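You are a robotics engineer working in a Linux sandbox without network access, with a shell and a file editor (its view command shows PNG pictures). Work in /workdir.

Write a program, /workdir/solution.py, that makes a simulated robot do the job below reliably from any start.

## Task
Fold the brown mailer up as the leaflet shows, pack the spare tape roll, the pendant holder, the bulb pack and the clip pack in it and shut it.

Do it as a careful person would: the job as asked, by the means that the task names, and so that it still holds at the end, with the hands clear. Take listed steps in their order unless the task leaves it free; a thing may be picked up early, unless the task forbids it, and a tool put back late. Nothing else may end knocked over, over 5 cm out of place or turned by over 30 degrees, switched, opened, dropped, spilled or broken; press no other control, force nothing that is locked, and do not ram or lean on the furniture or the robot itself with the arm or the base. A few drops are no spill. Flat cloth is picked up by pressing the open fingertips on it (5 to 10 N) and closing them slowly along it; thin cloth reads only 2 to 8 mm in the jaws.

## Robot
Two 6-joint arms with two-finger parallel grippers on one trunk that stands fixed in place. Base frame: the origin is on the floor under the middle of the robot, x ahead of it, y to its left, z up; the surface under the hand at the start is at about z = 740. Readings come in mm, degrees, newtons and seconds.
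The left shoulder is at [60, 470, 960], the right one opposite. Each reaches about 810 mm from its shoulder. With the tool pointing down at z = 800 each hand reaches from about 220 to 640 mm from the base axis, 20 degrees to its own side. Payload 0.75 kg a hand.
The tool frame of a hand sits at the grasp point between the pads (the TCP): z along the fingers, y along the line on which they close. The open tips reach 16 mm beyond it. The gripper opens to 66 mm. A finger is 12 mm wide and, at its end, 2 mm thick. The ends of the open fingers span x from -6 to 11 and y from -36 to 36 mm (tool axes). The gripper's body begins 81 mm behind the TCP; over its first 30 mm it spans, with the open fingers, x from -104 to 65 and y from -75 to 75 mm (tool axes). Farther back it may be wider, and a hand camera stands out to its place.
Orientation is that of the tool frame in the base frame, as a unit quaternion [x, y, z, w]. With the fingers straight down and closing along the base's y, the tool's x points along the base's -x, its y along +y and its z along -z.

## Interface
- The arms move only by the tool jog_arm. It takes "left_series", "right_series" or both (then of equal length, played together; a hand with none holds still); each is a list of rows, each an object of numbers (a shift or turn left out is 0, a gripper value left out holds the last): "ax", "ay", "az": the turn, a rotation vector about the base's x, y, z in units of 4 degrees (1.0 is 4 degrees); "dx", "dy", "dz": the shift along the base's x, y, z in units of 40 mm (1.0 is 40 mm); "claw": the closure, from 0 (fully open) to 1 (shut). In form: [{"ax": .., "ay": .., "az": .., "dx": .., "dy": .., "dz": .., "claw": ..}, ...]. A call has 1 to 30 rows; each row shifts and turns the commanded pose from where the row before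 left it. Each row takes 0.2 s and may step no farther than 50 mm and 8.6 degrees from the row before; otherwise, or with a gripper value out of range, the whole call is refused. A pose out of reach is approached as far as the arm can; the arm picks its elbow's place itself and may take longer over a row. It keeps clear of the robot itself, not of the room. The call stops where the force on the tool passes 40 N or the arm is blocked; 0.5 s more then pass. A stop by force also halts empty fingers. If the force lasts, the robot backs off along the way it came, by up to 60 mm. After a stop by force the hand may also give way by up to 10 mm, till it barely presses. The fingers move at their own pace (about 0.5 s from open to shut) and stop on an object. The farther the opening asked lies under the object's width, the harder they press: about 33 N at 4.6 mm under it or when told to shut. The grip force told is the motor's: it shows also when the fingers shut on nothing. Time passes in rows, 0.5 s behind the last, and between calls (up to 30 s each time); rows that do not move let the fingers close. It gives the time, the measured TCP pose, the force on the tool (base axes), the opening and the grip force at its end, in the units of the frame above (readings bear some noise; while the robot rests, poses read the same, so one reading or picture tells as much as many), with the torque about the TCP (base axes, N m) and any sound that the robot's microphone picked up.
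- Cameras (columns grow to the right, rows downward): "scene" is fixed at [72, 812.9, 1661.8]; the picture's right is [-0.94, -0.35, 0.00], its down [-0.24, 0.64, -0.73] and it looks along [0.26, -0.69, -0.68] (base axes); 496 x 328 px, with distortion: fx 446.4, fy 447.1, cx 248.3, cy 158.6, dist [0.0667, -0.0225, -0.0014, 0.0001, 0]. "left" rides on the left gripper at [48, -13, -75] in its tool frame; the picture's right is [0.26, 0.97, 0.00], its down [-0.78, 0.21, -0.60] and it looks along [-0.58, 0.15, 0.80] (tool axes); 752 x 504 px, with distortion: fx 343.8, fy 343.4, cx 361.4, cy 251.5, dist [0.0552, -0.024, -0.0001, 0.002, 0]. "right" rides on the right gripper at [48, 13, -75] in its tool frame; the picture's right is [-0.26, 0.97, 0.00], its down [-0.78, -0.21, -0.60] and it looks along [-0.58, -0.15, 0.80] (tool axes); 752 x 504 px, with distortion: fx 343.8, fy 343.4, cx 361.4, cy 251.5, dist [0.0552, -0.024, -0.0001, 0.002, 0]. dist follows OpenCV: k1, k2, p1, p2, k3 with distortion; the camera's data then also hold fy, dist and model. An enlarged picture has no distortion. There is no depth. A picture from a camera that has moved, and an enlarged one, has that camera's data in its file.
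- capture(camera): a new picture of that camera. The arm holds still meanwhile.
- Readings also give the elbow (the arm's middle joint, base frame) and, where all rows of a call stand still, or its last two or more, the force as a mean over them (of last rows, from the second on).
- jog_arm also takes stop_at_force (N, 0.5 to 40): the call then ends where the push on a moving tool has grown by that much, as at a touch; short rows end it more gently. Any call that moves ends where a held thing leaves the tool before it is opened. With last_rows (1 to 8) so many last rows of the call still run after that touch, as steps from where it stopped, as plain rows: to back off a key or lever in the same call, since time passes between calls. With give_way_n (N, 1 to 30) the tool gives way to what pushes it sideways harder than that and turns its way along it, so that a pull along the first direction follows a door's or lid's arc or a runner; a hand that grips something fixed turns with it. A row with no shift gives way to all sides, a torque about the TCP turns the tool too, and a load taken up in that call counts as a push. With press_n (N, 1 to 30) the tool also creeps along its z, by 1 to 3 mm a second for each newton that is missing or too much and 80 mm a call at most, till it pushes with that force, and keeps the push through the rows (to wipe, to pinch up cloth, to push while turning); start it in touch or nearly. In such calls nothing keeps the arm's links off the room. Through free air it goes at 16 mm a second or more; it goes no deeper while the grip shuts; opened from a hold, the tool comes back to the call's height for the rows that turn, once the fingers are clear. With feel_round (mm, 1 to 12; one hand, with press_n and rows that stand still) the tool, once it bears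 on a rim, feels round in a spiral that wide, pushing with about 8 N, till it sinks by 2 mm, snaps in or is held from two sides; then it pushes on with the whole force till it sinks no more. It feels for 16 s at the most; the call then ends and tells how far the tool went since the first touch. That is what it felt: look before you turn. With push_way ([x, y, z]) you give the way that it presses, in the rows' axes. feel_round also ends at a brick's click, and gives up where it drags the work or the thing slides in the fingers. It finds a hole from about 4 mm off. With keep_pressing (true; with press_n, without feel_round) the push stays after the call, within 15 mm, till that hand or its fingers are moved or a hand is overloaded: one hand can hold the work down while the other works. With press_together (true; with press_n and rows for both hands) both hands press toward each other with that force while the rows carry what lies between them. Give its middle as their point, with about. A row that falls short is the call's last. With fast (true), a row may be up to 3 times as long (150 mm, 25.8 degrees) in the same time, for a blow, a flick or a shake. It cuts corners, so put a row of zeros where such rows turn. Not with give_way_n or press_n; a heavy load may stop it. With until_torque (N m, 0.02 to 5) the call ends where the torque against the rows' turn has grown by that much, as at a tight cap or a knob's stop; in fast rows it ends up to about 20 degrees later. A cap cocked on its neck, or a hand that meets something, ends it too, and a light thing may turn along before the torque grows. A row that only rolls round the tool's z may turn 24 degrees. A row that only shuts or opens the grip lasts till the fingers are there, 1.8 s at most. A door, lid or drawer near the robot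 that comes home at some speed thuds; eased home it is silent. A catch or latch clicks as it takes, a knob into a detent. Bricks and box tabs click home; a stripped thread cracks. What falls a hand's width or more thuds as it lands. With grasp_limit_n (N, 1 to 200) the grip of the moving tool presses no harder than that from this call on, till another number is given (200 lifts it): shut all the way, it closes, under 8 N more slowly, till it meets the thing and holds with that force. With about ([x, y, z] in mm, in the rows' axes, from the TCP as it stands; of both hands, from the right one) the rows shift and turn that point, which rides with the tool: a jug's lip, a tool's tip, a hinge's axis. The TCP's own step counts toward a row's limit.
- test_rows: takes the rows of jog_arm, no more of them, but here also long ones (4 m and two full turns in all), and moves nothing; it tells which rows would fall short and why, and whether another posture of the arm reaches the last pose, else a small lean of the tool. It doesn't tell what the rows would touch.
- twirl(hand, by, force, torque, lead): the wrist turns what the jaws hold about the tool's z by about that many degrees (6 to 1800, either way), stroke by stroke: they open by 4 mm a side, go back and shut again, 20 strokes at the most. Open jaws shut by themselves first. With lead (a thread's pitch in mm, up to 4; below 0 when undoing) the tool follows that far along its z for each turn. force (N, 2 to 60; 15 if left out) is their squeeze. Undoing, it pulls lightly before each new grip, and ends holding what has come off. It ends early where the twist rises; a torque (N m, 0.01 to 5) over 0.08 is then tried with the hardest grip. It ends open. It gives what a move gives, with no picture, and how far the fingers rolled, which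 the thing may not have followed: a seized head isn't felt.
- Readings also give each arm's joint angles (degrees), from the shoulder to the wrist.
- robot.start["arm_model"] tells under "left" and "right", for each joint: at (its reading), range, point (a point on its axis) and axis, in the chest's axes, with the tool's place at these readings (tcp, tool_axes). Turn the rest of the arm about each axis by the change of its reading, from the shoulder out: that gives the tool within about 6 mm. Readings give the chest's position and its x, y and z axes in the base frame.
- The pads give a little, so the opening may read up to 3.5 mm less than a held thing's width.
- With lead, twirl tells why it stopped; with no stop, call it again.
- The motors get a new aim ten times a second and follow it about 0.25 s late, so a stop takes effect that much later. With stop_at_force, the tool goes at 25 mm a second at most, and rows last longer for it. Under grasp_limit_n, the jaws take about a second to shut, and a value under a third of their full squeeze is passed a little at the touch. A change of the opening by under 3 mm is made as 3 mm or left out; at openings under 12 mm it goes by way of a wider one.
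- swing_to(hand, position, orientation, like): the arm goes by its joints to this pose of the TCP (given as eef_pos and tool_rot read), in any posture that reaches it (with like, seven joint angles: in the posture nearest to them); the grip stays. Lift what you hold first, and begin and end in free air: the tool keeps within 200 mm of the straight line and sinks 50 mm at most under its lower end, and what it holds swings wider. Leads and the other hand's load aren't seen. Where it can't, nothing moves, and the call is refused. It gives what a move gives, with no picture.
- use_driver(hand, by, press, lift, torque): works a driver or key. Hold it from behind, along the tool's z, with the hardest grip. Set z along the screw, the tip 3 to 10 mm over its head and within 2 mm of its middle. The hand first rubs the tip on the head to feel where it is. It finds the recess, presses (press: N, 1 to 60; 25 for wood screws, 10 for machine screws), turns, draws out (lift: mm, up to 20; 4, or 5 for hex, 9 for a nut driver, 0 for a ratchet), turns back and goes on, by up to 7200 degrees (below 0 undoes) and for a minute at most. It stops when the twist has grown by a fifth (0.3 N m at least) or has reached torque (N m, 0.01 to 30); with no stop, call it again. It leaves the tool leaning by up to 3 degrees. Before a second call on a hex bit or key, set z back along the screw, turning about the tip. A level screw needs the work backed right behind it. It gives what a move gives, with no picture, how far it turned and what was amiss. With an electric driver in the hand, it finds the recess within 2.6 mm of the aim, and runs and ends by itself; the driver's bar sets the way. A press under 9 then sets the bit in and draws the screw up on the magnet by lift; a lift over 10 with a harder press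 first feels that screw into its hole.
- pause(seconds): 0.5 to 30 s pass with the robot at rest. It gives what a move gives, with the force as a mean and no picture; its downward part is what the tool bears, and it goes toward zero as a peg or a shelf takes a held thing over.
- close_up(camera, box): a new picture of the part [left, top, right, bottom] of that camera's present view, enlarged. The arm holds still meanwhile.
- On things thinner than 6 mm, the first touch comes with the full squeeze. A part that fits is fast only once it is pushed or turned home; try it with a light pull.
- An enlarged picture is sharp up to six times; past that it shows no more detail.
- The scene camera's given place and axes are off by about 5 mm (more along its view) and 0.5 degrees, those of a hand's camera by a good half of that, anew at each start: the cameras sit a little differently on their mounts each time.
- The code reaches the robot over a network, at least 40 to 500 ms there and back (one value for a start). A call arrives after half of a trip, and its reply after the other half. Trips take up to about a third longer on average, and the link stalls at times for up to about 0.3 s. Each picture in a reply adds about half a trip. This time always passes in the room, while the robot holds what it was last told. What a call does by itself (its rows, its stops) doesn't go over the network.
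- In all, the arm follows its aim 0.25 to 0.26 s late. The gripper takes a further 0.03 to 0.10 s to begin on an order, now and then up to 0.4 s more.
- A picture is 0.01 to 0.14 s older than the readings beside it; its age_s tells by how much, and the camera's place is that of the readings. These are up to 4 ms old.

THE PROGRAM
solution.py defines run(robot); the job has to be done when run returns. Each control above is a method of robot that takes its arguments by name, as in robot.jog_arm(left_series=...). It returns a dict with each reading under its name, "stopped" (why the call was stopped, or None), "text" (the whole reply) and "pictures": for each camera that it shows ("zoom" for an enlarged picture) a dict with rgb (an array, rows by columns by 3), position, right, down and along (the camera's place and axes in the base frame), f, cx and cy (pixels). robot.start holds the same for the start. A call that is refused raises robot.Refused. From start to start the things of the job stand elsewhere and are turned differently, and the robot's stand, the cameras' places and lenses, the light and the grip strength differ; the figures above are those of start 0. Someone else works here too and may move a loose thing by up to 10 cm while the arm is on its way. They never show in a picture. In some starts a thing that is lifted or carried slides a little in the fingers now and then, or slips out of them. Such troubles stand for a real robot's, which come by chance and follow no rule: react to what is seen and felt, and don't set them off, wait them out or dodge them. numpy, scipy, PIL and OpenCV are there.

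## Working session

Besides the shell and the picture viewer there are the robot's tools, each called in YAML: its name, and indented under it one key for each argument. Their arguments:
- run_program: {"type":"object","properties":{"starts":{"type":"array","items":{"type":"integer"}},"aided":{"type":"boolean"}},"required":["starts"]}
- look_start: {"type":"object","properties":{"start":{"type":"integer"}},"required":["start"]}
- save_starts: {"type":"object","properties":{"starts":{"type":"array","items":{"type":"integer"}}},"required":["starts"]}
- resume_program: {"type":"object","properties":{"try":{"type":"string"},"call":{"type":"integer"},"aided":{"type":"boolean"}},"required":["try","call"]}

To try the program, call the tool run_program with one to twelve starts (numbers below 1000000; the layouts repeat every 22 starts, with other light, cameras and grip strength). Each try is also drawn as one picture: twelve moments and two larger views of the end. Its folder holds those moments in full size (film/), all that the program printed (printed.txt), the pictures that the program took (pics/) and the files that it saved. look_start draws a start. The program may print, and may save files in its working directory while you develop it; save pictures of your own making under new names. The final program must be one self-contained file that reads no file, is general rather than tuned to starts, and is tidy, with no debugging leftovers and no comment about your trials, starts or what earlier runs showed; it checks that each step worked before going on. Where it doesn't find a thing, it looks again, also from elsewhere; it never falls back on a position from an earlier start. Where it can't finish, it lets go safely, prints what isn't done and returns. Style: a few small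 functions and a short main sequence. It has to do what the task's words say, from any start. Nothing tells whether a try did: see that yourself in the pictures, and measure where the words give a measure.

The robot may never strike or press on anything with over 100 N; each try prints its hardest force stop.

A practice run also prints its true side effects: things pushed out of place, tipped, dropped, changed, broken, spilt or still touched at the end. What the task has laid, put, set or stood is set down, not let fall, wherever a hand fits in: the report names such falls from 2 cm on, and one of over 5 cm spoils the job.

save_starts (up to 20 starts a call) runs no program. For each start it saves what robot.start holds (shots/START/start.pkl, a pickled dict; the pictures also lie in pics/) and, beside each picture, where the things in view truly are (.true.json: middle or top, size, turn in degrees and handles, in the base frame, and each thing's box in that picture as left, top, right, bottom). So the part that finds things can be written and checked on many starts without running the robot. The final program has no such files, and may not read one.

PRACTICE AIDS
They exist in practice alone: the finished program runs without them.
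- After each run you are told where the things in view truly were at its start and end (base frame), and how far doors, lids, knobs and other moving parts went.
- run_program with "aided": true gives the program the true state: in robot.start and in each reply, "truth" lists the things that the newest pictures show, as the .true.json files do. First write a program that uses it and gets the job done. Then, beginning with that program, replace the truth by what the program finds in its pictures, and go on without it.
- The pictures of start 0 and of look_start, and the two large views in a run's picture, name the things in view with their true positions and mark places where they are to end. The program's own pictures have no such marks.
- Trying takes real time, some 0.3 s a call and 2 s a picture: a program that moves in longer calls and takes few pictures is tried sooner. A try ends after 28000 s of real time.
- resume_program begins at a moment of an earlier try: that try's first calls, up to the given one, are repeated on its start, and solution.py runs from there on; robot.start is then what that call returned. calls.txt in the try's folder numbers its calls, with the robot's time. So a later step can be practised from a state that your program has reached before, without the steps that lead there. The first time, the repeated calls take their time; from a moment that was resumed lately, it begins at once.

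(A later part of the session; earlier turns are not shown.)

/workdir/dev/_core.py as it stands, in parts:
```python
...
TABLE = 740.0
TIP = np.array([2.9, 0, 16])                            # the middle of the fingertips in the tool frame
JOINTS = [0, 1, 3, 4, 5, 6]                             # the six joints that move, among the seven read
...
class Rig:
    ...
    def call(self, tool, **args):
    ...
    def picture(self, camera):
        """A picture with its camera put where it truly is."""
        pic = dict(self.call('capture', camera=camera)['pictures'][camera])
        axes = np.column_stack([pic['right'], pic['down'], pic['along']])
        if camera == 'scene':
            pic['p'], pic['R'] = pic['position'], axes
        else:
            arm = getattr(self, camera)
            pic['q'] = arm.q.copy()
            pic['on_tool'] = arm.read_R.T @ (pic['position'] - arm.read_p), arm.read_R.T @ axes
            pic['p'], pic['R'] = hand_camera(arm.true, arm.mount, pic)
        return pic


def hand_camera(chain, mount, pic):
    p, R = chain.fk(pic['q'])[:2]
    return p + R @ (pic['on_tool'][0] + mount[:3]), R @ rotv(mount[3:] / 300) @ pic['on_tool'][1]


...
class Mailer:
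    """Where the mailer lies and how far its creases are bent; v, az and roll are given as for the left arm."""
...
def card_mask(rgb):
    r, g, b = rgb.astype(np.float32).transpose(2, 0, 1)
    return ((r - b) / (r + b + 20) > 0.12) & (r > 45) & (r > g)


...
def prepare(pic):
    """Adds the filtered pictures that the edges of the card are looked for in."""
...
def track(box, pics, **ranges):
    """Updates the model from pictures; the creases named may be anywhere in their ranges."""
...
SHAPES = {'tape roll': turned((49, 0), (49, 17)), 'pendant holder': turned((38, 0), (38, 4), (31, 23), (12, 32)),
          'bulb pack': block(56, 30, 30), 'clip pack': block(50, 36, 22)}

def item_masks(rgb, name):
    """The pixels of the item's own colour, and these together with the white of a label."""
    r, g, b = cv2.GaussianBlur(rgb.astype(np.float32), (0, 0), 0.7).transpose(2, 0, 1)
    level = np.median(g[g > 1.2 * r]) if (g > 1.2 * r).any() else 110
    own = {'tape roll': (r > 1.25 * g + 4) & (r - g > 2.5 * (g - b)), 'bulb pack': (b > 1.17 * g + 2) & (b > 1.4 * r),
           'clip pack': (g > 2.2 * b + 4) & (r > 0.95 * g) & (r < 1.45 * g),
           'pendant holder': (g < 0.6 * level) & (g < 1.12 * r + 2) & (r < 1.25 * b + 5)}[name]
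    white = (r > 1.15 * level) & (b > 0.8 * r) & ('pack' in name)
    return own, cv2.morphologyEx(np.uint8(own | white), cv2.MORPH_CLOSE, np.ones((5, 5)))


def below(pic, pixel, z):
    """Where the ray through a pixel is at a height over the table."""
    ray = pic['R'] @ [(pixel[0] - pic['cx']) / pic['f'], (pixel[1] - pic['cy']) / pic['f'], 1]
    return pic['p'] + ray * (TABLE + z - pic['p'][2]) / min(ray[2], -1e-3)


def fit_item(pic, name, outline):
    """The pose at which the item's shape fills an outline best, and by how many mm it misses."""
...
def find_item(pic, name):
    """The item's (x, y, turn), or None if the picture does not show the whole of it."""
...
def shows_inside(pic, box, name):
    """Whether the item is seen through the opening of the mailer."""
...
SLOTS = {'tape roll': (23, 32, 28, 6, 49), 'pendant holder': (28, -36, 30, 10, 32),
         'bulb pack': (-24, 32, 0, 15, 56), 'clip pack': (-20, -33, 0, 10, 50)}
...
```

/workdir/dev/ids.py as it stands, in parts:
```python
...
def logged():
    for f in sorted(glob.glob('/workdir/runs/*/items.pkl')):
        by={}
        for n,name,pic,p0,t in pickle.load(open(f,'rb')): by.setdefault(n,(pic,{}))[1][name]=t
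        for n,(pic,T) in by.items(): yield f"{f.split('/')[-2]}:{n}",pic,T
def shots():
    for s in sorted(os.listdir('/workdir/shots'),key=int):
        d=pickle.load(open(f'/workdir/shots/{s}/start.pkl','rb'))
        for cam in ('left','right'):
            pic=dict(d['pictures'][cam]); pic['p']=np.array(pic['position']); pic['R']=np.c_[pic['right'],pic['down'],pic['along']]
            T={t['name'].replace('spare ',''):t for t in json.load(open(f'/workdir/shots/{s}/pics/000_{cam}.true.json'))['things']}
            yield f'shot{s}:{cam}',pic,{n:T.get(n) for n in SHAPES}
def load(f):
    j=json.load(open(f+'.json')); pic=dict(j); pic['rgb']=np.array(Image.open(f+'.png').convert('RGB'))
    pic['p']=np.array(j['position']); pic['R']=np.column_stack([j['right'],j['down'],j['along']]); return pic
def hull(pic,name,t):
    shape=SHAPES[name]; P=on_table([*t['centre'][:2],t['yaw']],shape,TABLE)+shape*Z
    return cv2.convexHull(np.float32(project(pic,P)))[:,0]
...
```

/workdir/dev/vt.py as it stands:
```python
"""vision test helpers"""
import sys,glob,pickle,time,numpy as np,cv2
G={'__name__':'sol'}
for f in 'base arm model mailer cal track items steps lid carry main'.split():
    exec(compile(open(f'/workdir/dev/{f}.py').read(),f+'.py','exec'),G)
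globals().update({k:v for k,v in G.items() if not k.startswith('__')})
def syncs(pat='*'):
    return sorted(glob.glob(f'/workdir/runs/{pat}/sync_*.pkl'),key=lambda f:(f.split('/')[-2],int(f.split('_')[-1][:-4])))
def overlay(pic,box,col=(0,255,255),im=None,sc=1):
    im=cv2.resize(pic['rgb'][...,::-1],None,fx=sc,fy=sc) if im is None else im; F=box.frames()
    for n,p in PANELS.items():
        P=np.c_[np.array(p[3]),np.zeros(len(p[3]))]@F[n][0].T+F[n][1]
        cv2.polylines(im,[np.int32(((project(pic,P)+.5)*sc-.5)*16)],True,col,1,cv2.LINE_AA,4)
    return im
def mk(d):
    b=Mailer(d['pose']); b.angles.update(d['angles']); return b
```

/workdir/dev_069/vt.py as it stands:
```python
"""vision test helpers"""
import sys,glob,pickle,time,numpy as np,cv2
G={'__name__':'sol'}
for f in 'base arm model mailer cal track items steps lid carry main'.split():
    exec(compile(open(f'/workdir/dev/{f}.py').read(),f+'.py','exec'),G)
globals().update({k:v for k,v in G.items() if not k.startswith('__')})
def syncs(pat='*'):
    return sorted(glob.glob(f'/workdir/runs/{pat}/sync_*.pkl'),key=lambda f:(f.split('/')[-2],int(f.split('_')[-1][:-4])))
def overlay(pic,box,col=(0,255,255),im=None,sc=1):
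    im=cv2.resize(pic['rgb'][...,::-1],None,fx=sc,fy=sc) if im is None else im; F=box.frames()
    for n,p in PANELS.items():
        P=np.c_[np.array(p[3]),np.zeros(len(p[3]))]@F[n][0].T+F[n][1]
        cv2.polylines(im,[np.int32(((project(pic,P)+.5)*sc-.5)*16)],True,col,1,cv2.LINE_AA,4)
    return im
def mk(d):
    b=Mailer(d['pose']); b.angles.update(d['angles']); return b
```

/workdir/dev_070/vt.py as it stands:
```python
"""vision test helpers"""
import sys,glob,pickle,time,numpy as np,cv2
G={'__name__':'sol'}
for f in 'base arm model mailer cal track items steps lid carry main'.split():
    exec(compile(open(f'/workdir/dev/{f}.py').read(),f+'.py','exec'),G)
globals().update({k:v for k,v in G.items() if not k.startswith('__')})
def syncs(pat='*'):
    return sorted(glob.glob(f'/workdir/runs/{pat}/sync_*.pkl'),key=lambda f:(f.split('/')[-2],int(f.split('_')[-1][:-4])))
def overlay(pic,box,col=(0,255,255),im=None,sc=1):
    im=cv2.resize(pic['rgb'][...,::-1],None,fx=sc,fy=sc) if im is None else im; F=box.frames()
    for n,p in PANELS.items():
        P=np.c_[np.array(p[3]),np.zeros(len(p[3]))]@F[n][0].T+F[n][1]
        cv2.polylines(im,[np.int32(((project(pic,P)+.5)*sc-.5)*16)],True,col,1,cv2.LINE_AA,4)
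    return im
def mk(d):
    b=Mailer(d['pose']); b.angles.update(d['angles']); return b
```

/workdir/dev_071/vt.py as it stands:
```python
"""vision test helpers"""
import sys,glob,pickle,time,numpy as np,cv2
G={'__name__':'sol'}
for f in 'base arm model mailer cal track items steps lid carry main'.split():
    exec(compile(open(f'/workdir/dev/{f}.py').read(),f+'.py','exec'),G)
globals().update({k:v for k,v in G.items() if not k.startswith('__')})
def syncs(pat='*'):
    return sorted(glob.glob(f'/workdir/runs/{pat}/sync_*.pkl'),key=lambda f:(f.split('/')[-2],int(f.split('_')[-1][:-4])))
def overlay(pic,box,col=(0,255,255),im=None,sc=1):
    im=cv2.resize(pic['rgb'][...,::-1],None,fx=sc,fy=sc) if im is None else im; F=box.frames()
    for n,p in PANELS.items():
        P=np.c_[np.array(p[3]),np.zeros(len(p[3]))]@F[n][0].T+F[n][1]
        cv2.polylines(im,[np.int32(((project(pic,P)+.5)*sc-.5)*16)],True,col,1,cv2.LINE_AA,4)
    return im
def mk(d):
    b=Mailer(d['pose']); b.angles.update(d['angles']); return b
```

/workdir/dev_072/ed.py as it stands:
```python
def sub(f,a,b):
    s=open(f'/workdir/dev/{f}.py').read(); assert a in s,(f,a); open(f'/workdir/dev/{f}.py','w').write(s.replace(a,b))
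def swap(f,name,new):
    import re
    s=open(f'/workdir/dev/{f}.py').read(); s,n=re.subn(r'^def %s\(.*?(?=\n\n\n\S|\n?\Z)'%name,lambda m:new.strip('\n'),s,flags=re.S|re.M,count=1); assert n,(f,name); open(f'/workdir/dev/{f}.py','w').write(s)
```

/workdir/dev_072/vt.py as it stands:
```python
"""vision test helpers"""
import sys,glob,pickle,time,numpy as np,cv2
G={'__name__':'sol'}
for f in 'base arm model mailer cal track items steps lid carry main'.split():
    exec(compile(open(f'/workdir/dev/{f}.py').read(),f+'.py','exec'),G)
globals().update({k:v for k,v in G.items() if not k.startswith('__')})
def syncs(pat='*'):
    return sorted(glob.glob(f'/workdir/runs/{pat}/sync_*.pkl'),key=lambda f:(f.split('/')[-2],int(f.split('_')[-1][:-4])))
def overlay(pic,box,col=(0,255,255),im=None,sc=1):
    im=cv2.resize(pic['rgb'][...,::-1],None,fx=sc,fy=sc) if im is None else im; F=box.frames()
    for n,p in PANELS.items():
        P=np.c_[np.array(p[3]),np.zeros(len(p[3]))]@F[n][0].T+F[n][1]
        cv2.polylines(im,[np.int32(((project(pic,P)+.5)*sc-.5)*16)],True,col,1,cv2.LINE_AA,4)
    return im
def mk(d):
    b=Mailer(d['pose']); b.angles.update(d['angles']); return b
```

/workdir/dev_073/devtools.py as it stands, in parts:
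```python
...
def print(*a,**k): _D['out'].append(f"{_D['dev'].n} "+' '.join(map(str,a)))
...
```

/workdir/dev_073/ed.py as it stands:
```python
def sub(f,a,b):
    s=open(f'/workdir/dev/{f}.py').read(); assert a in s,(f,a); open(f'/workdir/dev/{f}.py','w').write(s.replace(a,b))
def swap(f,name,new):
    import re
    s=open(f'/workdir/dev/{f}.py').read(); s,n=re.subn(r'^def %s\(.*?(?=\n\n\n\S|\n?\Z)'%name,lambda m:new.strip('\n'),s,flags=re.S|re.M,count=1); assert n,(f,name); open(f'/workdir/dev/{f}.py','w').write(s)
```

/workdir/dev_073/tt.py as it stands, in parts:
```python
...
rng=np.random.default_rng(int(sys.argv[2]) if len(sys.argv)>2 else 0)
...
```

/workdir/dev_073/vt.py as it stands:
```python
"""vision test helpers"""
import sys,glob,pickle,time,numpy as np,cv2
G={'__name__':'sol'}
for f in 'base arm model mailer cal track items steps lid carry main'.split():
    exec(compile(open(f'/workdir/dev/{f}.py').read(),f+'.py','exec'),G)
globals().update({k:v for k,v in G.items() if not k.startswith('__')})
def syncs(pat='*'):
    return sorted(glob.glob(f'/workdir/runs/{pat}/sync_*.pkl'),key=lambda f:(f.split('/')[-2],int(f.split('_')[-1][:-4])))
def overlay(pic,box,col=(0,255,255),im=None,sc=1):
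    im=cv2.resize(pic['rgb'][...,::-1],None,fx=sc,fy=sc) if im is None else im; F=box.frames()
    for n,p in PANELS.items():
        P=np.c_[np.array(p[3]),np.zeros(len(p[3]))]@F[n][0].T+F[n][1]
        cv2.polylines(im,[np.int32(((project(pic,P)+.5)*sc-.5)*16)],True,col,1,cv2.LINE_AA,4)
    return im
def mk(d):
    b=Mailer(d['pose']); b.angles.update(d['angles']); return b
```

View /workdir/v/a.png

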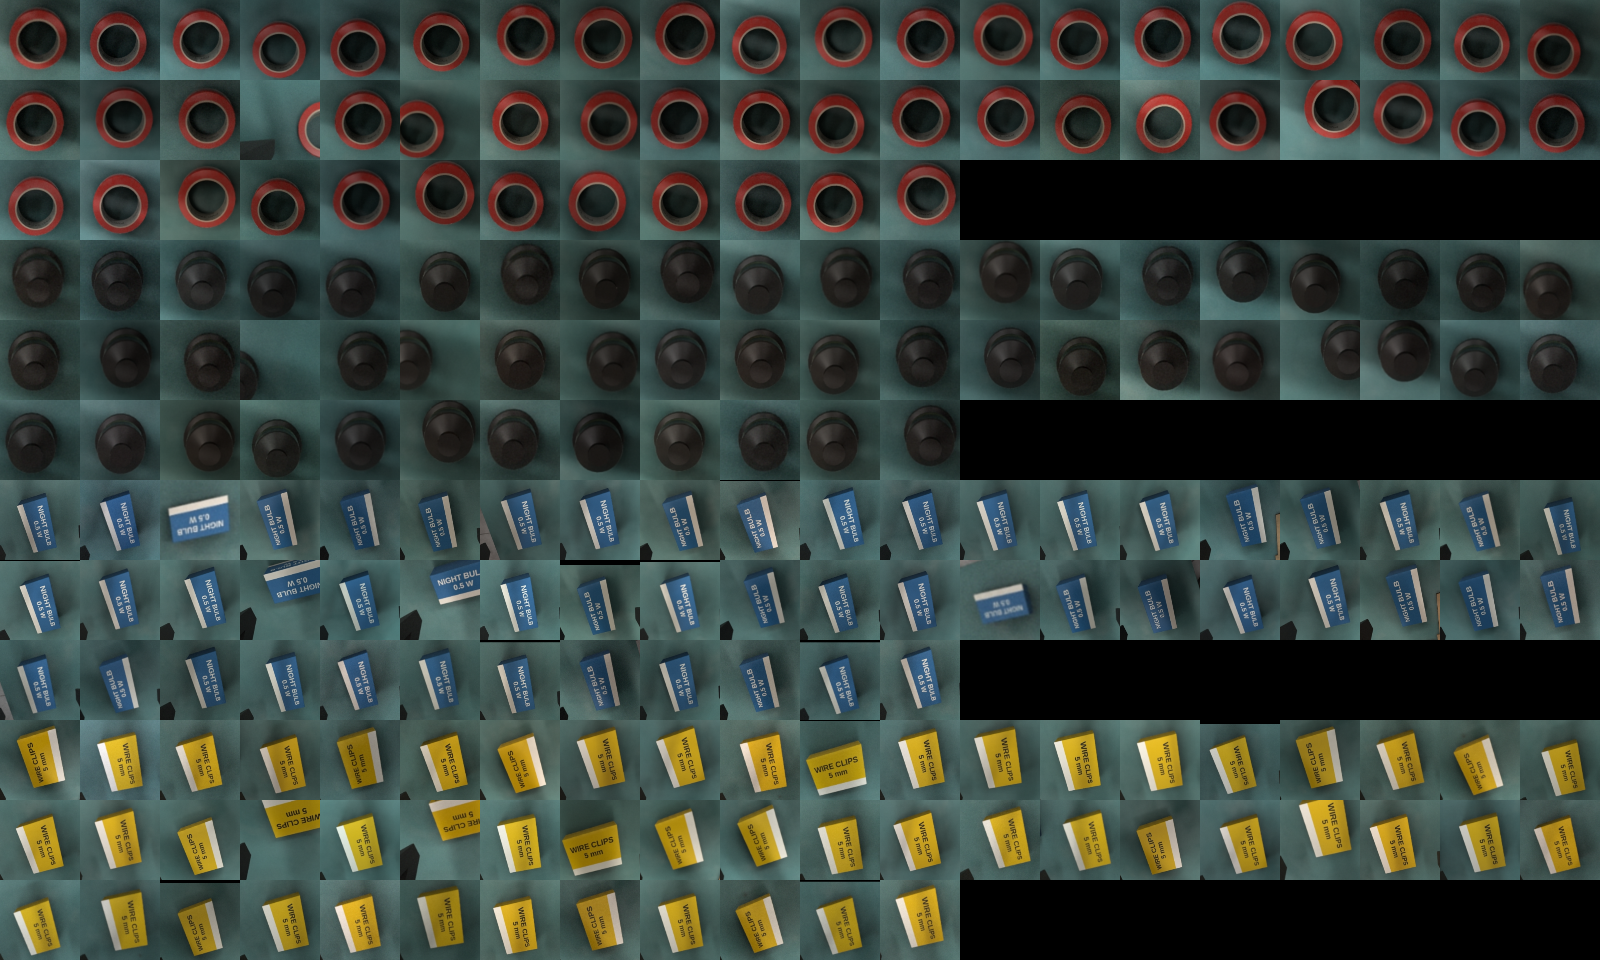

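```bash
cd /workdir; cat > /tmp/d4.py <<'E'
import sys; sys.path.insert(0,'/workdir/dev')
from ids import *
pic=load('runs/075_start218/pics/934_right'); rgb=pic['rgb']; r,g,b=rgb.astype(float).transpose(2,0,1)
print('band',rgb[106:112,352:358].mean((0,1)),'level',np.median(g[g>1.2*r]),'table',np.median(rgb[g>1.2*r],0))
# class colours, normalised by the table
out={}
for tag,pic,T in logged():
    rgb=cv2.GaussianBlur(pic['rgb'].astype(np.float32),(0,0),.7); r,g,b=rgb.transpose(2,0,1); tab=np.median(rgb[(g>1.15*r)&(g>45)],0); N=rgb/tab*[.7,1,1]
    for n,t in T.items():
        if not t or t.get('tilt',0)>5: continue
        p=find_item(pic,n)
        if p is None or np.hypot(*(p[:2]-t['centre'][:2]))>11: continue
        h=hull(pic,n,dict(centre=p,yaw=p[2])); m=np.zeros(r.shape,np.uint8); cv2.fillPoly(m,[np.int32(h)],1); w=max(3,int(np.ptp(h[:,0])/10))|1
        inner=cv2.erode(m,np.ones((w,w)))>0; ring=(cv2.dilate(m,np.ones((3*w,3*w)))>0)&~(cv2.dilate(m,np.ones((w,w)))>0)
        out.setdefault(n,[]).append((tag,N[inner],N[ring]))
pickle.dump(out,open('/tmp/cls.pkl','wb'))
E
python3 /tmp/d4.py; cat > /tmp/d5.py <<'E'
import pickle,numpy as np,cv2
out=pickle.load(open('/tmp/cls.pkl','rb')); ims=[]
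for n,L in out.items():
    col=[]
    for mode in (0,1):
        im=np.zeros((400,400,3),np.float32)
        for k in (1,2):
            for e in L:
                P=e[k]+.01; x=np.log(P[:,0]/P[:,1]); y=np.log(P[:,2]/P[:,1]) if mode==0 else np.log(P[:,1])+.7
                H=np.histogram2d(-y,x,400,[[-2,2],[-1.5,1.5]])[0]/len(P)
                im[...,2 if k==1 else 1]+=H
        im=np.uint8(np.clip(np.log1p(im*300)*50,0,255))
        for v in np.arange(-1.5,1.6,.5): im[:,min(int((v+1.5)/3*400),399),0]=160
        for v in np.arange(-2,2.1,.5): im[min(int((v+2)/4*400),399),:,0]=160
        cv2.putText(im,n+(' b/g' if mode==0 else ' g'),(5,15),0,.5,(255,255,255)); col.append(im)
    ims.append(np.vstack(col)); print(n,len(L))
cv2.imwrite('v/a.png',np.hstack(ims))
E
python3 /tmp/d5.py
```

```text
band [171.86111111 148.13888889 127.66666667] level 106.0 table [ 84. 106.  94.]
clip pack 211
bulb pack 205
tape roll 221
pendant holder 203
```

View /workdir/v/a.png

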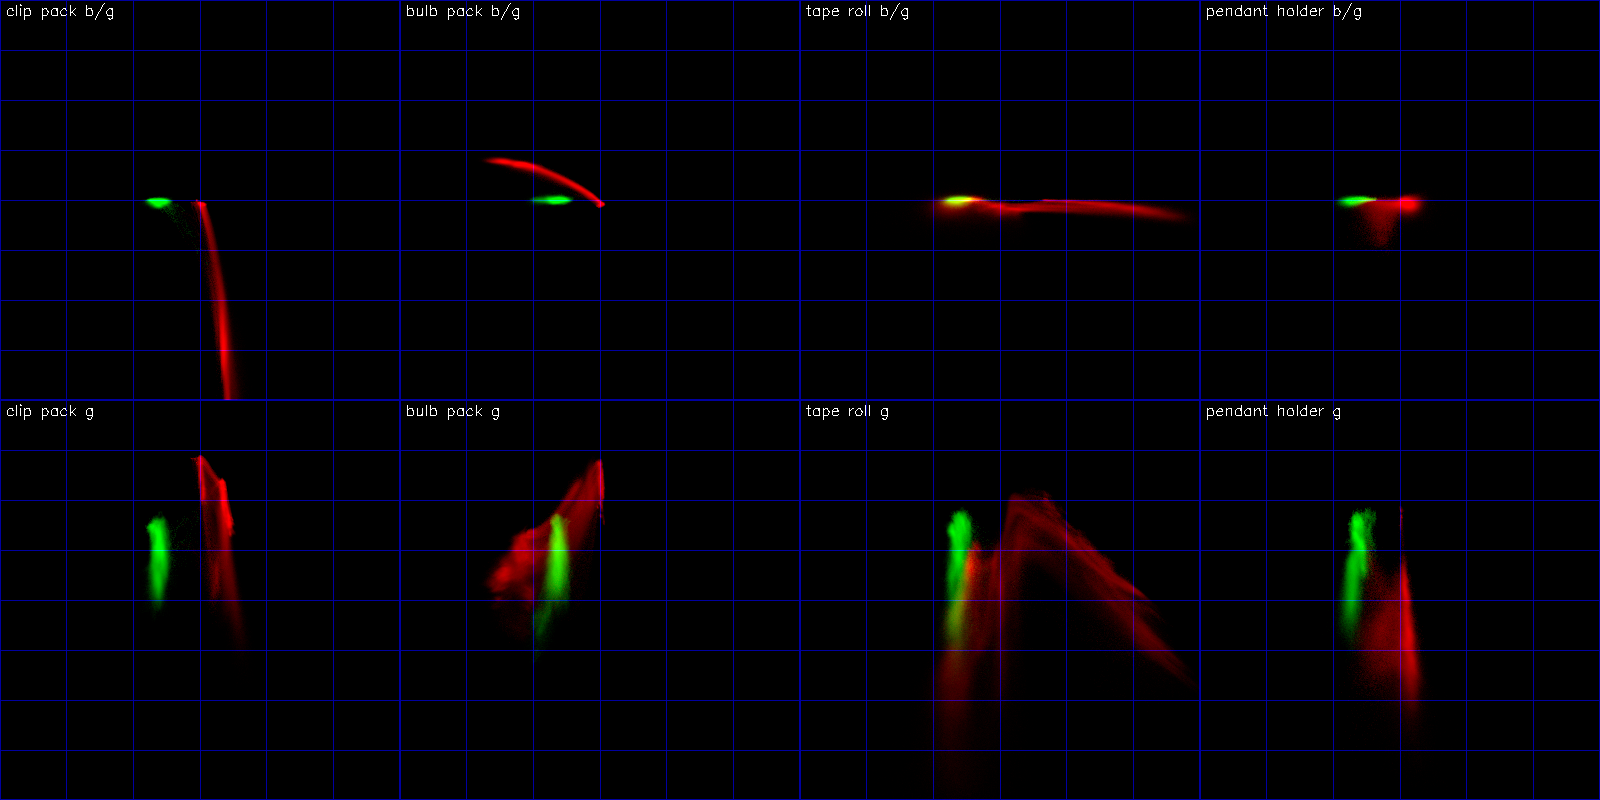

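```bash
cd /workdir; cp -r dev dev_074; cat dev/cal.py | sed -n 1,114p; python3 - <<'E'
import sys; sys.path.insert(0,'dev')
from ed import *
sub('arm','''        """A picture with its camera put where it truly is."""
        pic = dict(self.call('capture', camera=camera)['pictures'][camera])
''','''        """A picture free of colour cast, with its camera put where it truly is."""
        pic = dict(self.call('capture', camera=camera)['pictures'][camera])
        pic['rgb'] = balanced(pic['rgb'])
''')
sub('arm','''def hand_camera(''','''def balanced(rgb):
    """Scales the colours so that the table, the greenest large thing in view, always looks the same."""
    small = cv2.resize(np.float32(rgb), None, fx=.25, fy=.25, interpolation=cv2.INTER_AREA).reshape(-1, 3) + 1
    small = small[small[:, 1] >= np.percentile(small[:, 1], 40)]
    green = small[:, 1] / small[:, 0]
    table = np.median(small[green >= 0.88 * np.percentile(green, 88)], 0)
    return np.uint8(np.clip(rgb * (TABLE_COLOUR / table), 0, 255))


def hand_camera(''')
sub('base','''TIP = np''','''TABLE_COLOUR = np.array([79, 111, 108])
TIP = np''')
E
cat > /tmp/d6.py <<'E'
import sys; sys.path.insert(0,'/workdir/dev')
from ids import *
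rows=[]
def stat(tag,rgb):
    B=balanced(rgb).astype(np.float32); r,g,b=B.transpose(2,0,1); m=(g>1.2*r)&(g>45)&(b>0.75*g)&(b<1.2*g)
    rows.append((*np.median(B[m],0),m.mean(),tag))
for src in (logged(),shots()):
  for tag,pic,T in src: stat(tag,pic['rgb'])
for f in glob.glob('runs/07[45]*/pics/*.png')[::3]: stat(f,np.array(Image.open(f).convert('RGB')))
for s in os.listdir('shots'): stat('scene'+s,np.array(Image.open(f'shots/{s}/pics/000_scene.png').convert('RGB')))
a=np.array([r[:4] for r in rows]); print(len(a)); 
for n,v in (('r/g',a[:,0]/a[:,1]),('b/g',a[:,2]/a[:,1]),('g',a[:,1]),('frac',a[:,3])): print(n,np.percentile(v,[0,1,10,50,90,99,100]).round(2),rows[v.argmin()][4],rows[v.argmax()][4])
E
python3 /tmp/d6.py
```

```text
# ---------------------------------------------------------------- calibrating the arms on the flat blank

# azimuth, tilt and roll of the left hand, the spot it looks at (x, y from the blank's middle), its height
VIEWPOINTS = ((-40, 0, 0, 0, 40, 190), (-90, 35, -70, 0, 60, 170), (-95, 40, -150, 0, 50, 150),
              (-20, 35, -120, 20, 30, 170), (-10, 20, 0, -30, 60, 130), (-50, 30, 80, 20, 20, 170),
              (-10, 45, 130, 10, 60, 150), (-110, 25, 100, 0, 50, 150), (-90, 20, 0, 0, 90, 120))


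def flat_outline(step=3):
    """Points on the rim of the flat blank and its slots, with their outward normals."""
    polys = [np.array(p[3], np.float32) for p in PANELS.values()]
    slots = [np.float32([(a * 18, b * 85), (a * 41.5, b * 85), (a * 41.5, b * 89.5), (a * 18, b * 89.5)])
             for a in (1, -1) for b in (1, -1)]
    out = []
    for k, poly in enumerate(polys + slots):
        solid = k < len(polys)
        sign = np.sign(cv2.contourArea(poly, True)) * (1 if solid else -1)
        for a, b in zip(poly, np.roll(poly, -1, 0)):
            length = np.linalg.norm(b - a)
            if length < 4:
                continue
            normal = sign * np.array([b[1] - a[1], a[0] - b[0]]) / length
            n = int(length / step)
            for p in a + (b - a) * ((np.arange(n) + .5) / n)[:, None]:
                if not solid or all(cv2.pointPolygonTest(q, tuple(map(float, p + normal)), False) < 0 for q in polys):
                    out.append(np.r_[p, normal])
    return np.array(out)


OUTLINE = flat_outline()


def card_mask(rgb):
    r, g, b = rgb.astype(np.float32).transpose(2, 0, 1)
    return ((r - b) / (r + b + 20) > 0.12) & (r > 45) & (r > g)


def shifted(pic, x):
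    return pic['p'] + x[:3], rotv(x[3:] / 300) @ pic['R']


def match_outline(pic, pose, radii):
    """Moves the camera till the flat blank's outline lies on the picture's edges; gives the matches."""
    rgb = pic['rgb']
    dark = cv2.morphologyEx((rgb.max(2) < 48).astype(np.uint8), cv2.MORPH_OPEN, np.ones((9, 9)))
    dark = cv2.dilate(dark, np.ones((5, 5))).astype(np.float32)
    red, card = gaussian_filter(rgb[..., 0].astype(np.float32), 0.7), gaussian_filter(card_mask(rgb) * 1.0, 0.7)
    uv, out = OUTLINE[:, :2], OUTLINE[:, 2:]
    W, Wn, Wt = (on_table(pose, uv + d) for d in (0, out * 0.5, out[:, ::-1] * [.5, -.5]))
    x = np.zeros(6)
    for radius in radii:
        cam = shifted(pic, x)
        q = project(pic, W, cam)
        n = (project(pic, Wt, cam) - q)[:, ::-1] * [1, -1]
        n *= (np.sign(((project(pic, Wn, cam) - q) * n).sum(1)) / (np.linalg.norm(n, axis=1) + 1e-9))[:, None]
        ok = (q > 3).all(1) & (q < np.array(rgb.shape[1::-1]) - 4).all(1)
        ok &= (W - cam[0]) @ cam[1][:, 2] > 0.55 * np.linalg.norm(W - cam[0], axis=1)
        s = np.arange(-radius - 1, radius + 1.01, 0.5)
        S = q[:, None] + s[None, :, None] * n[:, None]
        sample = lambda im: map_coordinates(im, [S[..., 1], S[..., 0]], order=1, mode='nearest')
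        profile, s = sample(card if radius > 5 else red), s[2:-2]
        drop = np.where(sample(dark)[:, 2:-2] > 0, 0, profile[:, :-4] - profile[:, 4:])
        i, k = np.arange(len(q)), np.clip(np.argmax(drop * (1 - 0.3 * np.abs(s) / radius), 1), 1, len(s) - 2)
        a, b, c = drop[i, k - 1], drop[i, k], drop[i, k + 1]
        seen = q + (s[k] + 0.25 * np.clip((a - c) / np.minimum(a - 2 * b + c, -1e-6), -1, 1))[:, None] * n
        ok &= b > (0.4 if radius > 5 else 15)
        if ok.sum() < 40:
            return None
        miss = lambda y: ((project(pic, W[ok], shifted(pic, y)) - seen[ok]) * n[ok]).sum(1)
        x = least_squares(lambda y: np.r_[miss(y), y * 0.02], x, loss='cauchy', f_scale=max(0.7, radius / 6)).x
    good = np.abs(miss(x)) < 1.2
    if good.mean() < 0.8 or good.sum() < 100:
        return None
    J = np.column_stack([(miss(x + d * 0.1) - miss(x))[good] / 0.1 for d in np.eye(6)])
    return dict(x=x, cam=shifted(pic, x), cov=np.linalg.inv(J.T @ J / 0.8 + 1e-4 * np.eye(6)))


def fit_arm(arm, views):
    """The errors of the arm and of the camera mount that explain where the hand's camera was found."""
    spread = np.r_[1.7, 1.5, 1.5, 3, 2, 3, 14, 14, 3, 2, 2, .4, .4, 3, 3, 3, 1.6, 1.6, 1.6]
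    weights = [np.linalg.inv(np.linalg.cholesky(m['cov'] + np.diag([.25] * 3 + [.4] * 3))) for _, m in views]

    def miss(x):
        chain, out = Chain(arm.model, arm.chest, x[:13]), [x / spread]
        for (pic, match), w in zip(views, weights):
            p, R = hand_camera(chain, x[13:], pic)
            out.append(w @ np.r_[match['cam'][0] - p, logr(match['cam'][1] @ R.T) * 300])
        return np.concatenate(out)

    fit = least_squares(miss, np.zeros(19), loss='soft_l1', f_scale=2)
    arm.true, arm.mount = Chain(arm.model, arm.chest, fit.x[:13]), fit.x[13:]
    return np.sqrt(np.mean(fit.fun[19:] ** 2))


def calibrate(rig, arm, box):
    """Looks at the flat blank from several postures to learn where this hand truly is; tells whether they agree."""
    views, misfit, s = [], 0, arm.side
    for az, tilt, roll, x, y, height in VIEWPOINTS:
        R = aim(az * s, tilt, roll * s)
        sight = R @ unit([-0.25, 0, 1])
        p = box.at(0, 0, 3) + [x, y * s, 0] + sight / sight[2] * height
        try:
            rig.swing(arm, p, R)
        except Failed:
            continue
        pic = rig.picture(arm.name)
        match = match_outline(pic, box.pose, (50, 40, 30, 20, 12, 8, 5, 3, 3)[3 * (len(views) > 2):])
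        if match:
            views.append((pic, match))
            misfit = fit_arm(arm, views)
    park(rig, arm)
    return len(views) > 4 and misfit < 1.5
1547
r/g [0.69 0.69 0.7  0.71 0.72 0.72 0.73] 064_start9:49 071_start112:96
b/g [0.94 0.96 0.96 0.97 0.98 0.98 0.98] runs/074_start208/pics/109_right.png 064_start0:63
g [101. 105. 107. 108. 110. 110. 112.] 066_start7:98 runs/074_start208/pics/109_right.png
frac [0.11 0.14 0.21 0.37 0.67 0.72 0.73] runs/074_start203/pics/039_right.png 065_start9:702
```

```bash
cd /workdir; python3 - <<'E'
import sys; sys.path.insert(0,'dev')
from ed import *
swap('items','item_masks','''def item_masks(rgb, name):
    """The pixels of the item's own colour, and these together with the white of a label."""
    r, g, b = cv2.GaussianBlur(rgb.astype(np.float32), (0, 0), 0.7).transpose(2, 0, 1)
    own = {'tape roll': (r > 1.25 * g + 4) & (r - g > 2.5 * (g - b)), 'bulb pack': (b > 1.15 * g + 2) & (b > 1.3 * r),
           'clip pack': (g > 2.2 * b + 4) & (r > 0.95 * g) & (r < 1.45 * g),
           'pendant holder': (g < 70) & (g < 1.14 * r + 2) & (r < 1.3 * b + 5)}[name]
    white = (r > 85) & (r > 0.88 * g) & (b > 0.8 * r) & ('pack' in name)
    return own, cv2.morphologyEx(np.uint8(own | white), cv2.MORPH_CLOSE, np.ones((5, 5)))
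''')
E
cat dev/ed.py; cat > dev/ti4.py <<'E'
"""margins of find_item's tests on true and false candidates"""
import sys; sys.path.insert(0,'/workdir/dev')
from ids import *
np.set_printoptions(precision=2,suppress=True)
def cands(pic,name):
    own,mask=item_masks(pic['rgb'],name)
    for outline in cv2.findContours(mask, cv2.RETR_EXTERNAL, cv2.CHAIN_APPROX_NONE)[0]:
        (x, y, w, h), o = cv2.boundingRect(outline), outline[:, 0].astype(float)
        p = below(pic, o.mean(0), 15); size = max(w, h) * np.linalg.norm(p - pic['p']) / pic['f']
        if 25 < size < 130 and 200 < p[0] < 680 and abs(p[1]) < 650 and own[y:y + h, x:x + w].mean() > 0.05:
            pose, miss = fit_item(pic, name, o)
            patch = pic['rgb'][max(y - 6, 0):y + h + 6, max(x - 6, 0):x + w + 6]
            ground = (patch[..., 1] > 1.1 * patch[..., 0]) | card_mask(patch)
            yield pose,(x,y,w,h),miss,own[y:y+h,x:x+w].mean(),np.r_[ground[0], ground[-1], ground[:, 0], ground[:, -1]].mean(),cv2.contourArea(outline)/max(cv2.contourArea(cv2.convexHull(outline)),1)
R=[];miss=[]
for src in (logged(),shots()):
  for tag,pic,T in src:
    pic=dict(pic,rgb=balanced(pic['rgb'])); cal=not tag.startswith('shot')
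    for n,t in T.items():
        if t and t.get('tilt',0)>5: continue
        hit=False
        for pose,bb,*m in cands(pic,n):
            d=np.hypot(*(pose[:2]-t['centre'][:2])) if t else 999
            if not cal and t and 'box' in t: d=0 if t['box'][0]<bb[0]+bb[2]/2<t['box'][2] and t['box'][1]<bb[1]+bb[3]/2<t['box'][3] else 999
            R.append((n,tag,cal,d,bb,*m)); hit|=d<25 and m[0]<2.5
        if t and cal and not hit:
            h=hull(pic,n,t); l,tp=h.min(0); r,b=h.max(0)
            if l>6 and tp>6 and r<745 and (b<135 or (l>270 and r<465 and b<330)): miss.append((n,tag))
pickle.dump(R,open('/tmp/R.pkl','wb')); print('missed',miss)
for n in SHAPES:
    A=np.array([r[5:] for r in R if r[0]==n and r[3]<25 and r[5]<2.5]); print(n,len(A),'d',np.percentile([r[3] for r in R if r[0]==n and r[2] and r[3]<25 and r[5]<2.5],[50,90,99,100]))
    for k,w in enumerate(('miss','own','ground','solid')): print('   ',w,np.percentile(A[:,k],[0,1,5,50,95,99,100]))
    for r in sorted((r for r in R if r[0]==n and r[3]>=25 and r[5]<4),key=lambda r:r[5])[:8]: print('   false',r[1],int(r[3]),r[4],np.array(r[5:]))
E
time python3 dev/ti4.py
```

```text
def sub(f,a,b):
    s=open(f'/workdir/dev/{f}.py').read(); assert a in s,(f,a); open(f'/workdir/dev/{f}.py','w').write(s.replace(a,b))
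def swap(f,name,new):
    import re
    s=open(f'/workdir/dev/{f}.py').read(); s,n=re.subn(r'^def %s\(.*?(?=\n\n\n\S|\n?\Z)'%name,lambda m:new.strip('\n'),s,flags=re.S|re.M,count=1); assert n,(f,name); open(f'/workdir/dev/{f}.py','w').write(s)
missed [('pendant holder', '070_start100:745'), ('tape roll', '070_start101:52'), ('bulb pack', '070_start101:56'), ('clip pack', '070_start101:56'), ('bulb pack', '070_start103:59'), ('clip pack', '070_start103:59')]
tape roll 263 d [ 4.35  8.1  20.68 23.06]
    miss [-0.21 -0.18 -0.13  0.15  0.51  0.85  1.59]
    own [0.33 0.34 0.35 0.37 0.44 0.46 0.48]
    ground [0.72 0.81 1.   1.   1.   1.   1.  ]
    solid [0.5  0.8  0.98 0.99 0.99 0.99 0.99]
   false 070_start101:732 38 (303, 60, 123, 131) [-0.04  0.36  1.    0.99]
   false 070_start101:52 30 (353, 131, 45, 46) [0.1  0.44 1.   0.99]
   false 070_start101:60 31 (300, 70, 121, 126) [0.22 0.38 1.   0.99]
   false 070_start103:736 26 (305, 55, 123, 132) [0.29 0.36 1.   0.99]
pendant holder 239 d [ 5.19  8.44 20.64 24.67]
    miss [-0.25 -0.17 -0.05  0.13  1.02  1.26  1.71]
    own [0.56 0.62 0.67 0.75 0.78 0.8  0.82]
    ground [0.96 1.   1.   1.   1.   1.   1.  ]
    solid [0.94 0.95 0.96 0.98 0.99 0.99 0.99]
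   false 070_start103:763 30 (321, 78, 85, 95) [0.02 0.76 1.   0.99]
   false 070_start101:72 35 (321, 77, 85, 98) [0.02 0.72 1.   0.98]
   false 070_start101:759 42 (320, 85, 86, 94) [0.14 0.76 1.   0.99]
   false 070_start103:55 25 (220, 226, 30, 29) [1.01 0.72 1.   0.98]
   false 070_start111:49 223 (374, 44, 33, 40) [1.18 0.17 0.93 0.98]
   false 065_start9:49 272 (324, 45, 35, 40) [1.2  0.17 0.91 0.98]
   false 070_start101:52 34 (231, 261, 27, 29) [1.29 0.69 1.   0.96]
   false 072_start130:51 170 (341, 44, 33, 39) [1.3  0.19 0.94 0.98]
bulb pack 235 d [ 3.67  6.82 10.08 15.84]
    miss [-0.24 -0.21 -0.11  0.22  0.98  1.26  1.76]
    own [0.3  0.31 0.32 0.43 0.52 0.58 0.59]
    ground [0.96 0.99 1.   1.   1.   1.   1.  ]
    solid [0.92 0.93 0.94 0.98 0.98 0.98 0.98]
   false 070_start103:822 33 (288, 74, 157, 125) [0.14 0.51 1.   0.98]
   false 070_start103:91 28 (296, 57, 111, 171) [0.19 0.46 1.   0.98]
   false 070_start101:814 30 (281, 70, 160, 127) [0.2  0.44 1.   0.98]
   false 070_start101:103 25 (289, 45, 120, 177) [0.3  0.44 1.   0.98]
   false 070_start103:59 28 (321, 178, 54, 39) [0.73 0.42 1.   0.94]
   false 070_start101:56 25 (327, 168, 55, 44) [0.74 0.41 1.   0.95]
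clip pack 242 d [ 4.09  7.82 16.22 19.68]
    miss [-0.17 -0.03  0.04  0.32  1.16  1.68  2.44]
    own [0.33 0.35 0.4  0.5  0.58 0.59 0.59]
    ground [0.7  0.79 1.   1.   1.   1.   1.  ]
    solid [0.75 0.86 0.88 0.96 0.98 0.98 0.98]
   false 070_start103:59 32 (356, 254, 47, 45) [-0.12  0.38  1.    0.91]
   false 070_start103:792 36 (289, 78, 143, 128) [-0.03  0.49  1.    0.96]
   false 070_start103:104 33 (290, 57, 118, 151) [0.24 0.56 1.   0.98]
   false 070_start101:88 31 (292, 53, 119, 154) [0.35 0.55 1.   0.98]
   false 070_start101:786 35 (287, 66, 146, 129) [0.41 0.51 1.   0.97]
   false 070_start101:56 31 (344, 239, 45, 37) [1.05 0.52 1.   0.95]
real	0m33.589s
user	0m31.867s
sys	0m2.131s
```

```bash
cd /workdir; python3 - <<'E'
import pickle,numpy as np
np.set_printoptions(precision=2,suppress=True)
R=pickle.load(open('/tmp/R.pkl','rb'))
for n in ('pendant holder','tape roll','bulb pack','clip pack'):
    F=[r for r in R if r[0]==n and r[3]>=50 and r[5]<6]; print(n,len(F))
    for r in sorted(F,key=lambda r:-r[6])[:7]: print('  ',r[1],int(r[3]),r[4],np.array(r[5:]))
    F=[r for r in R if r[0]==n and r[3]<25 and r[5]>=1.7 and r[6]>.25]; print(' partial',len(F))
    for r in sorted(F,key=lambda r:r[5])[:7]: print('  ',r[1],int(r[3]),r[4],np.array(r[5:]))
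E
```

```text
pendant holder 76
   shot1004:right 885 (0, 266, 42, 25) [4.92 0.63 0.31 0.9 ]
   065_start3:51 145 (300, 47, 34, 39) [1.59 0.41 0.91 0.97]
   070_start110:51 190 (311, 55, 33, 37) [1.63 0.31 0.89 0.47]
   shot3:left 999 (564, 15, 45, 49) [5.74 0.29 0.97 0.34]
   shot20:left 999 (545, 23, 41, 45) [5.   0.28 0.95 0.32]
   shot18:left 999 (530, 63, 40, 44) [5.45 0.28 0.96 0.31]
   shot21:left 999 (474, 130, 31, 29) [5.83 0.28 0.92 0.31]
 partial 3
   shot1018:left 0 (422, 234, 24, 26) [1.71 0.76 1.   0.96]
   shot1:right 0 (716, 113, 36, 36) [8.66 0.65 0.85 0.98]
   064_start0:67 8 (102, 0, 57, 24) [9.73 0.58 0.78 0.74]
tape roll 0
 partial 15
   064_start4:59 1 (111, 104, 64, 48) [2.58 0.36 0.79 0.42]
   shot1014:left 0 (416, 0, 73, 66) [3.49 0.35 0.96 0.39]
   064_start4:747 1 (163, 109, 59, 41) [4.68 0.35 0.8  0.39]
   064_start4:786 1 (165, 110, 58, 40) [5.05 0.35 0.89 0.4 ]
   064_start4:825 1 (164, 110, 58, 40) [5.09 0.35 0.82 0.39]
   064_start4:864 1 (164, 110, 59, 40) [5.14 0.34 0.82 0.4 ]
   shot8:left 0 (595, 0, 88, 59) [5.9  0.37 0.94 0.46]
bulb pack 0
 partial 8
   shot20:right 0 (218, 98, 52, 65) [1.76 0.4  1.   0.97]
   shot12:right 0 (75, 0, 106, 86) [2.74 0.47 0.96 0.98]
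   shot1017:right 0 (89, 0, 112, 60) [3.33 0.51 0.88 0.98]
   shot15:right 0 (206, 181, 65, 36) [3.96 0.35 0.8  0.75]
   shot1008:right 0 (75, 0, 86, 78) [4.08 0.51 0.97 0.98]
   shot1004:right 0 (137, 0, 78, 72) [8.1  0.52 0.94 0.98]
   shot3:right 0 (124, 0, 63, 27) [25.08  0.6   0.97  0.98]
clip pack 0
 partial 16
   shot1017:right 0 (125, 88, 82, 71) [1.79 0.43 1.   0.96]
   shot12:right 0 (187, 174, 65, 44) [2.44 0.44 0.79 0.75]
   shot1004:right 0 (249, 184, 56, 50) [2.44 0.5  0.79 0.91]
   shot20:right 0 (294, 202, 41, 44) [2.67 0.43 1.   0.94]
   shot1010:right 0 (321, 168, 46, 48) [2.82 0.44 1.   0.94]
   shot1001:right 0 (252, 222, 44, 53) [3.77 0.55 0.68 0.96]
   shot2:right 0 (215, 180, 68, 45) [3.81 0.41 0.81 0.83]
```

```bash
cd /workdir; python3 - <<'E'
import sys; sys.path.insert(0,'dev')
from ed import *
swap('items','find_item','''def on_ground(rgb, x, y, w, h):
    """Whether mostly table or card lies round this part of a picture."""
    patch = rgb[max(y - 6, 0):y + h + 6, max(x - 6, 0):x + w + 6]
    redness = patch[..., 0] / (patch[..., 1] + 1.)
    ground = (redness < 0.9) | (card_mask(patch) & (redness < 1.7))
    return np.r_[ground[0], ground[-1], ground[:, 0], ground[:, -1]].mean() > 0.6


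def find_item(pic, name):
    """The item's (x, y, turn), or None if the picture does not show the whole of it."""
    own, mask = item_masks(pic['rgb'], name)
    best, least, share = None, 2.5, 0.47 if name == 'pendant holder' else 0.2
    for outline in cv2.findContours(mask, cv2.RETR_EXTERNAL, cv2.CHAIN_APPROX_NONE)[0]:
        (x, y, w, h), outline = cv2.boundingRect(outline), outline[:, 0].astype(float)
        p = below(pic, outline.mean(0), 15)
        size = max(w, h) * np.linalg.norm(p - pic['p']) / pic['f']
        if 25 < size < 130 and 200 < p[0] < 680 and abs(p[1]) < 650 and own[y:y + h, x:x + w].mean() > share:
            pose, miss = fit_item(pic, name, outline)
            if miss < least and on_ground(pic['rgb'], x, y, w, h):
                best, least = pose, miss
    return best
''')
E
cat dev/ins.py dev/tt.py; cat > dev/ti5.py <<'E'
"""find_item on logged pictures under artificial colour casts and exposures"""
import sys; sys.path.insert(0,'/workdir/dev')
from ids import *
np.set_printoptions(precision=1,suppress=True); rng=np.random.default_rng(0)
n=lost=0; bad=[]; D=[]
for f in sorted(glob.glob('/workdir/runs/*/items.pkl')):
    for k,name,pic,p0,t in pickle.load(open(f,'rb')):
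        tag=f"{f.split('/')[-2]}:{k}{name[0]}"
        for cast in (np.ones(3),np.exp(rng.normal(0,.07,3)+rng.uniform(-.35,.25))):
            p=find_item(dict(pic,rgb=balanced(np.uint8(np.clip(pic['rgb']*cast,0,255)))),name)
            if p is not None and (not t or np.hypot(*(p[:2]-t['centre'][:2]))>48): bad.append(f'FALSE {tag} {p} {cast*100}')
            elif p0 is not None and p is None: bad.append(f'lost {tag} {p0} {t and t["centre"]} {cast*100}')
            elif p0 is not None: D.append(np.r_[np.hypot(*(p-p0)[:2]),abs((p[2]-p0[2]+90)%180-90)*('pack' in name)])
print(len(D),np.percentile(D,[50,90,99,100],axis=0).T); print(*bad,sep='\n')
for f,name in (('218/pics/871_right','bulb pack'),('218/pics/934_right','clip pack'),('218/pics/969_right','clip pack'),('221/pics/048_left','pendant holder'),('221/pics/058_left','pendant holder'),('221/pics/080_left','pendant holder')):
    pic=load('/workdir/runs/075_start'+f); pic['rgb']=balanced(pic['rgb']); print(f,find_item(pic,name))
E
time python3 dev/ti5.py
```

```text
import sys,glob,pickle,re,numpy as np,runpy
G=runpy.run_path('/workdir/solution.py'); g=type('g',(),G); import cv2
def area(pic,box,name):
    own=cv2.morphologyEx(np.uint8(g.item_masks(pic['rgb'],name)[0]),cv2.MORPH_OPEN,np.ones((K,K)))
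    scale=np.linalg.norm(pic['p']-box.at(0,0,20))/pic['f']
    _,_,stats,centres=cv2.connectedComponentsWithStats(own)
    return max([a*scale**2 for a,c in zip(stats[1:,4],centres[1:]) if a*scale**2<4000 and (np.abs(box.local(g.below(pic,c,58))[:2])<[53,83]).all()],default=0)
K=int(sys.argv[1])
rows={}
for d in sorted(glob.glob('/workdir/runs/06[5679]_start*')):
    ns=[int(l.split()[0]) for l in open(d+'/dev.txt') if re.match(r'\d+ pack 2',l)]
    pre=[int(l.split()[0]) for l in open(d+'/dev.txt') if re.match(r'\d+ fold_side 2',l)][-1:]
    if len(ns)!=4: continue
    for k,n in enumerate(pre+ns):
        s=pickle.load(open(f'{d}/sync_{n}.pkl','rb')); box=g.Mailer(*s['est'])
        for j,name in enumerate(g.SLOTS):
            a=[area(p,box,name) for p in s['pics']]; rows.setdefault((name,j<k),[]).append((round(max(a)),round(min(a)),d[-11:],n))
for k,v in rows.items(): v.sort(); print(k,len(v),v[:2] if k[1] else v[-2:],'median',v[len(v)//2][:2])
import sys; sys.path.insert(0,'/workdir/dev')
from vt import *
rng=np.random.default_rng(int(sys.argv[2]) if len(sys.argv)>2 else 0)
for f in syncs(sys.argv[1]):
    d=pickle.load(open(f,'rb')); tr=mk(d); pics=[prepare(p) for p in d['pics']]
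    if 'hand' not in sys.argv and len(pics)<1: continue
    b=tr.moved(rng.normal(size=3)*[10,10,4]); A=tr.angles; R={}
    if A['back']>30 and A['outerL']<45: R['back']=(0,105)
    if A['front']>30 and A['outerL']<45: R['front']=(0,105)
    if A['outerL']<45 and A['front']>30: R.update({e:(-60,100) for e in('bearL','bearR','fearL','fearR')})
    if A['back']<30: R.update(innerL=(0,30),innerR=(0,30),bearL=(0,30))
    if A['outerR']>45 : R.update(lid=(-10,95),tuck=(0,120),wingL=(0,120),wingR=(0,120))
    for k in R: b.angles[k]+=rng.normal()*(4 if k in('back','front','lid') else 12)
    t=time.time(); n=track(b,pics,**R)
    print(f[14:17],f.split('_')[-1][:-4],len(pics),n,'%.1fs'%(time.time()-t),np.round(b.pose-tr.pose,1),' '.join(f"{k}{A[k]:.0f}{'' if k in d['seen'] else '?'}>{b.angles[k]:.0f}" for k in A if abs(A[k]-b.angles[k])>2.5))
1726 [[0.1 0.5 1.5 2.1]
 [0.  0.6 4.6 7.1]]

218/pics/871_right [ 371.3 -460.9   -6.4]
218/pics/934_right [ 484.9 -460.3   -5. ]
218/pics/969_right [ 485.1 -460.    -4.8]
221/pics/048_left None
221/pics/058_left None
221/pics/080_left None
real	1m5.250s
user	0m57.119s
sys	0m7.515s
```

```bash
cd /workdir; cat > dev/tb.py <<'E'
"""tracker and shows_inside on logged pictures, raw against balanced"""
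import sys; sys.path.insert(0,'/workdir/dev')
from vt import *
import re
np.set_printoptions(precision=1,suppress=True)
rows={}
for d in sorted(glob.glob('/workdir/runs/07[23]_start*')):
    ns=[int(l.split()[0]) for l in open(d+'/dev.txt') if re.match(r'\d+ pack 2',l)]
    pre=[int(l.split()[0]) for l in open(d+'/dev.txt') if re.match(r'\d+ fold_side 2',l)][-1:]
    if len(ns)!=4: continue
    for k,n in enumerate(pre+ns):
        s=pickle.load(open(f'{d}/sync_{n}.pkl','rb')); box=Mailer(*s['est'])
        for j,name in enumerate(SLOTS):
            rows.setdefault((name,j<k),[]).append(sum(shows_inside(dict(p,rgb=balanced(p['rgb'])),box,name) for p in s['pics']))
for k,v in rows.items(): print(k,np.bincount(v,minlength=3))
E1=[];N=[]
fs=syncs('07[123]_*'); 
for f in fs[::int(sys.argv[1])]:
    d=pickle.load(open(f,'rb')); b=Mailer(*d['before']); n=track(b,[prepare(dict(p,rgb=balanced(p['rgb']))) for p in d['pics']],**d['ranges'])
    old=Mailer(*d['est']); ks=[k for k in d['ranges'] if k in d['seen']]; N.append(n/len(d['pics']))
    e0=[abs(old.angles[k]-d['seen'][k]) for k in ks]; e1=[abs(b.angles[k]-d['seen'][k]) for k in ks]; E1+=list(zip(e0,e1))
    if np.abs(b.pose-old.pose).max()>1.5 or any(y>x+3 for x,y in zip(e0,e1)): print(f[14:],b.pose-old.pose,[(k,round(d['seen'][k]),round(old.angles[k]),round(b.angles[k])) for k,x,y in zip(ks,e0,e1) if abs(y-x)>3])
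print(len(N),'inliers',np.percentile(N,[0,5,50]),'angle err raw/balanced',np.percentile(E1,[50,90,99,100],axis=0).T)
E
time python3 dev/tb.py 5
```

```text
('tape roll', False) [15  0  0]
('pendant holder', False) [15 15  0]
('bulb pack', False) [45  0  0]
('clip pack', False) [60  0  0]
('tape roll', True) [ 0  0 60]
('pendant holder', True) [ 0  0 45]
('bulb pack', True) [ 0  0 30]
('clip pack', True) [ 0  0 15]
073_start112/sync_617.pkl [ 0.2 -0.   0. ] [('topL', 1, 1, 4)]
158 inliers [176.  208.  396.5] angle err raw/balanced [[ 0.8  5.6 11.1 12.6]
 [ 0.9  5.4 11.1 12.6]]
real	4m34.571s
user	4m28.644s
sys	0m2.707s
```

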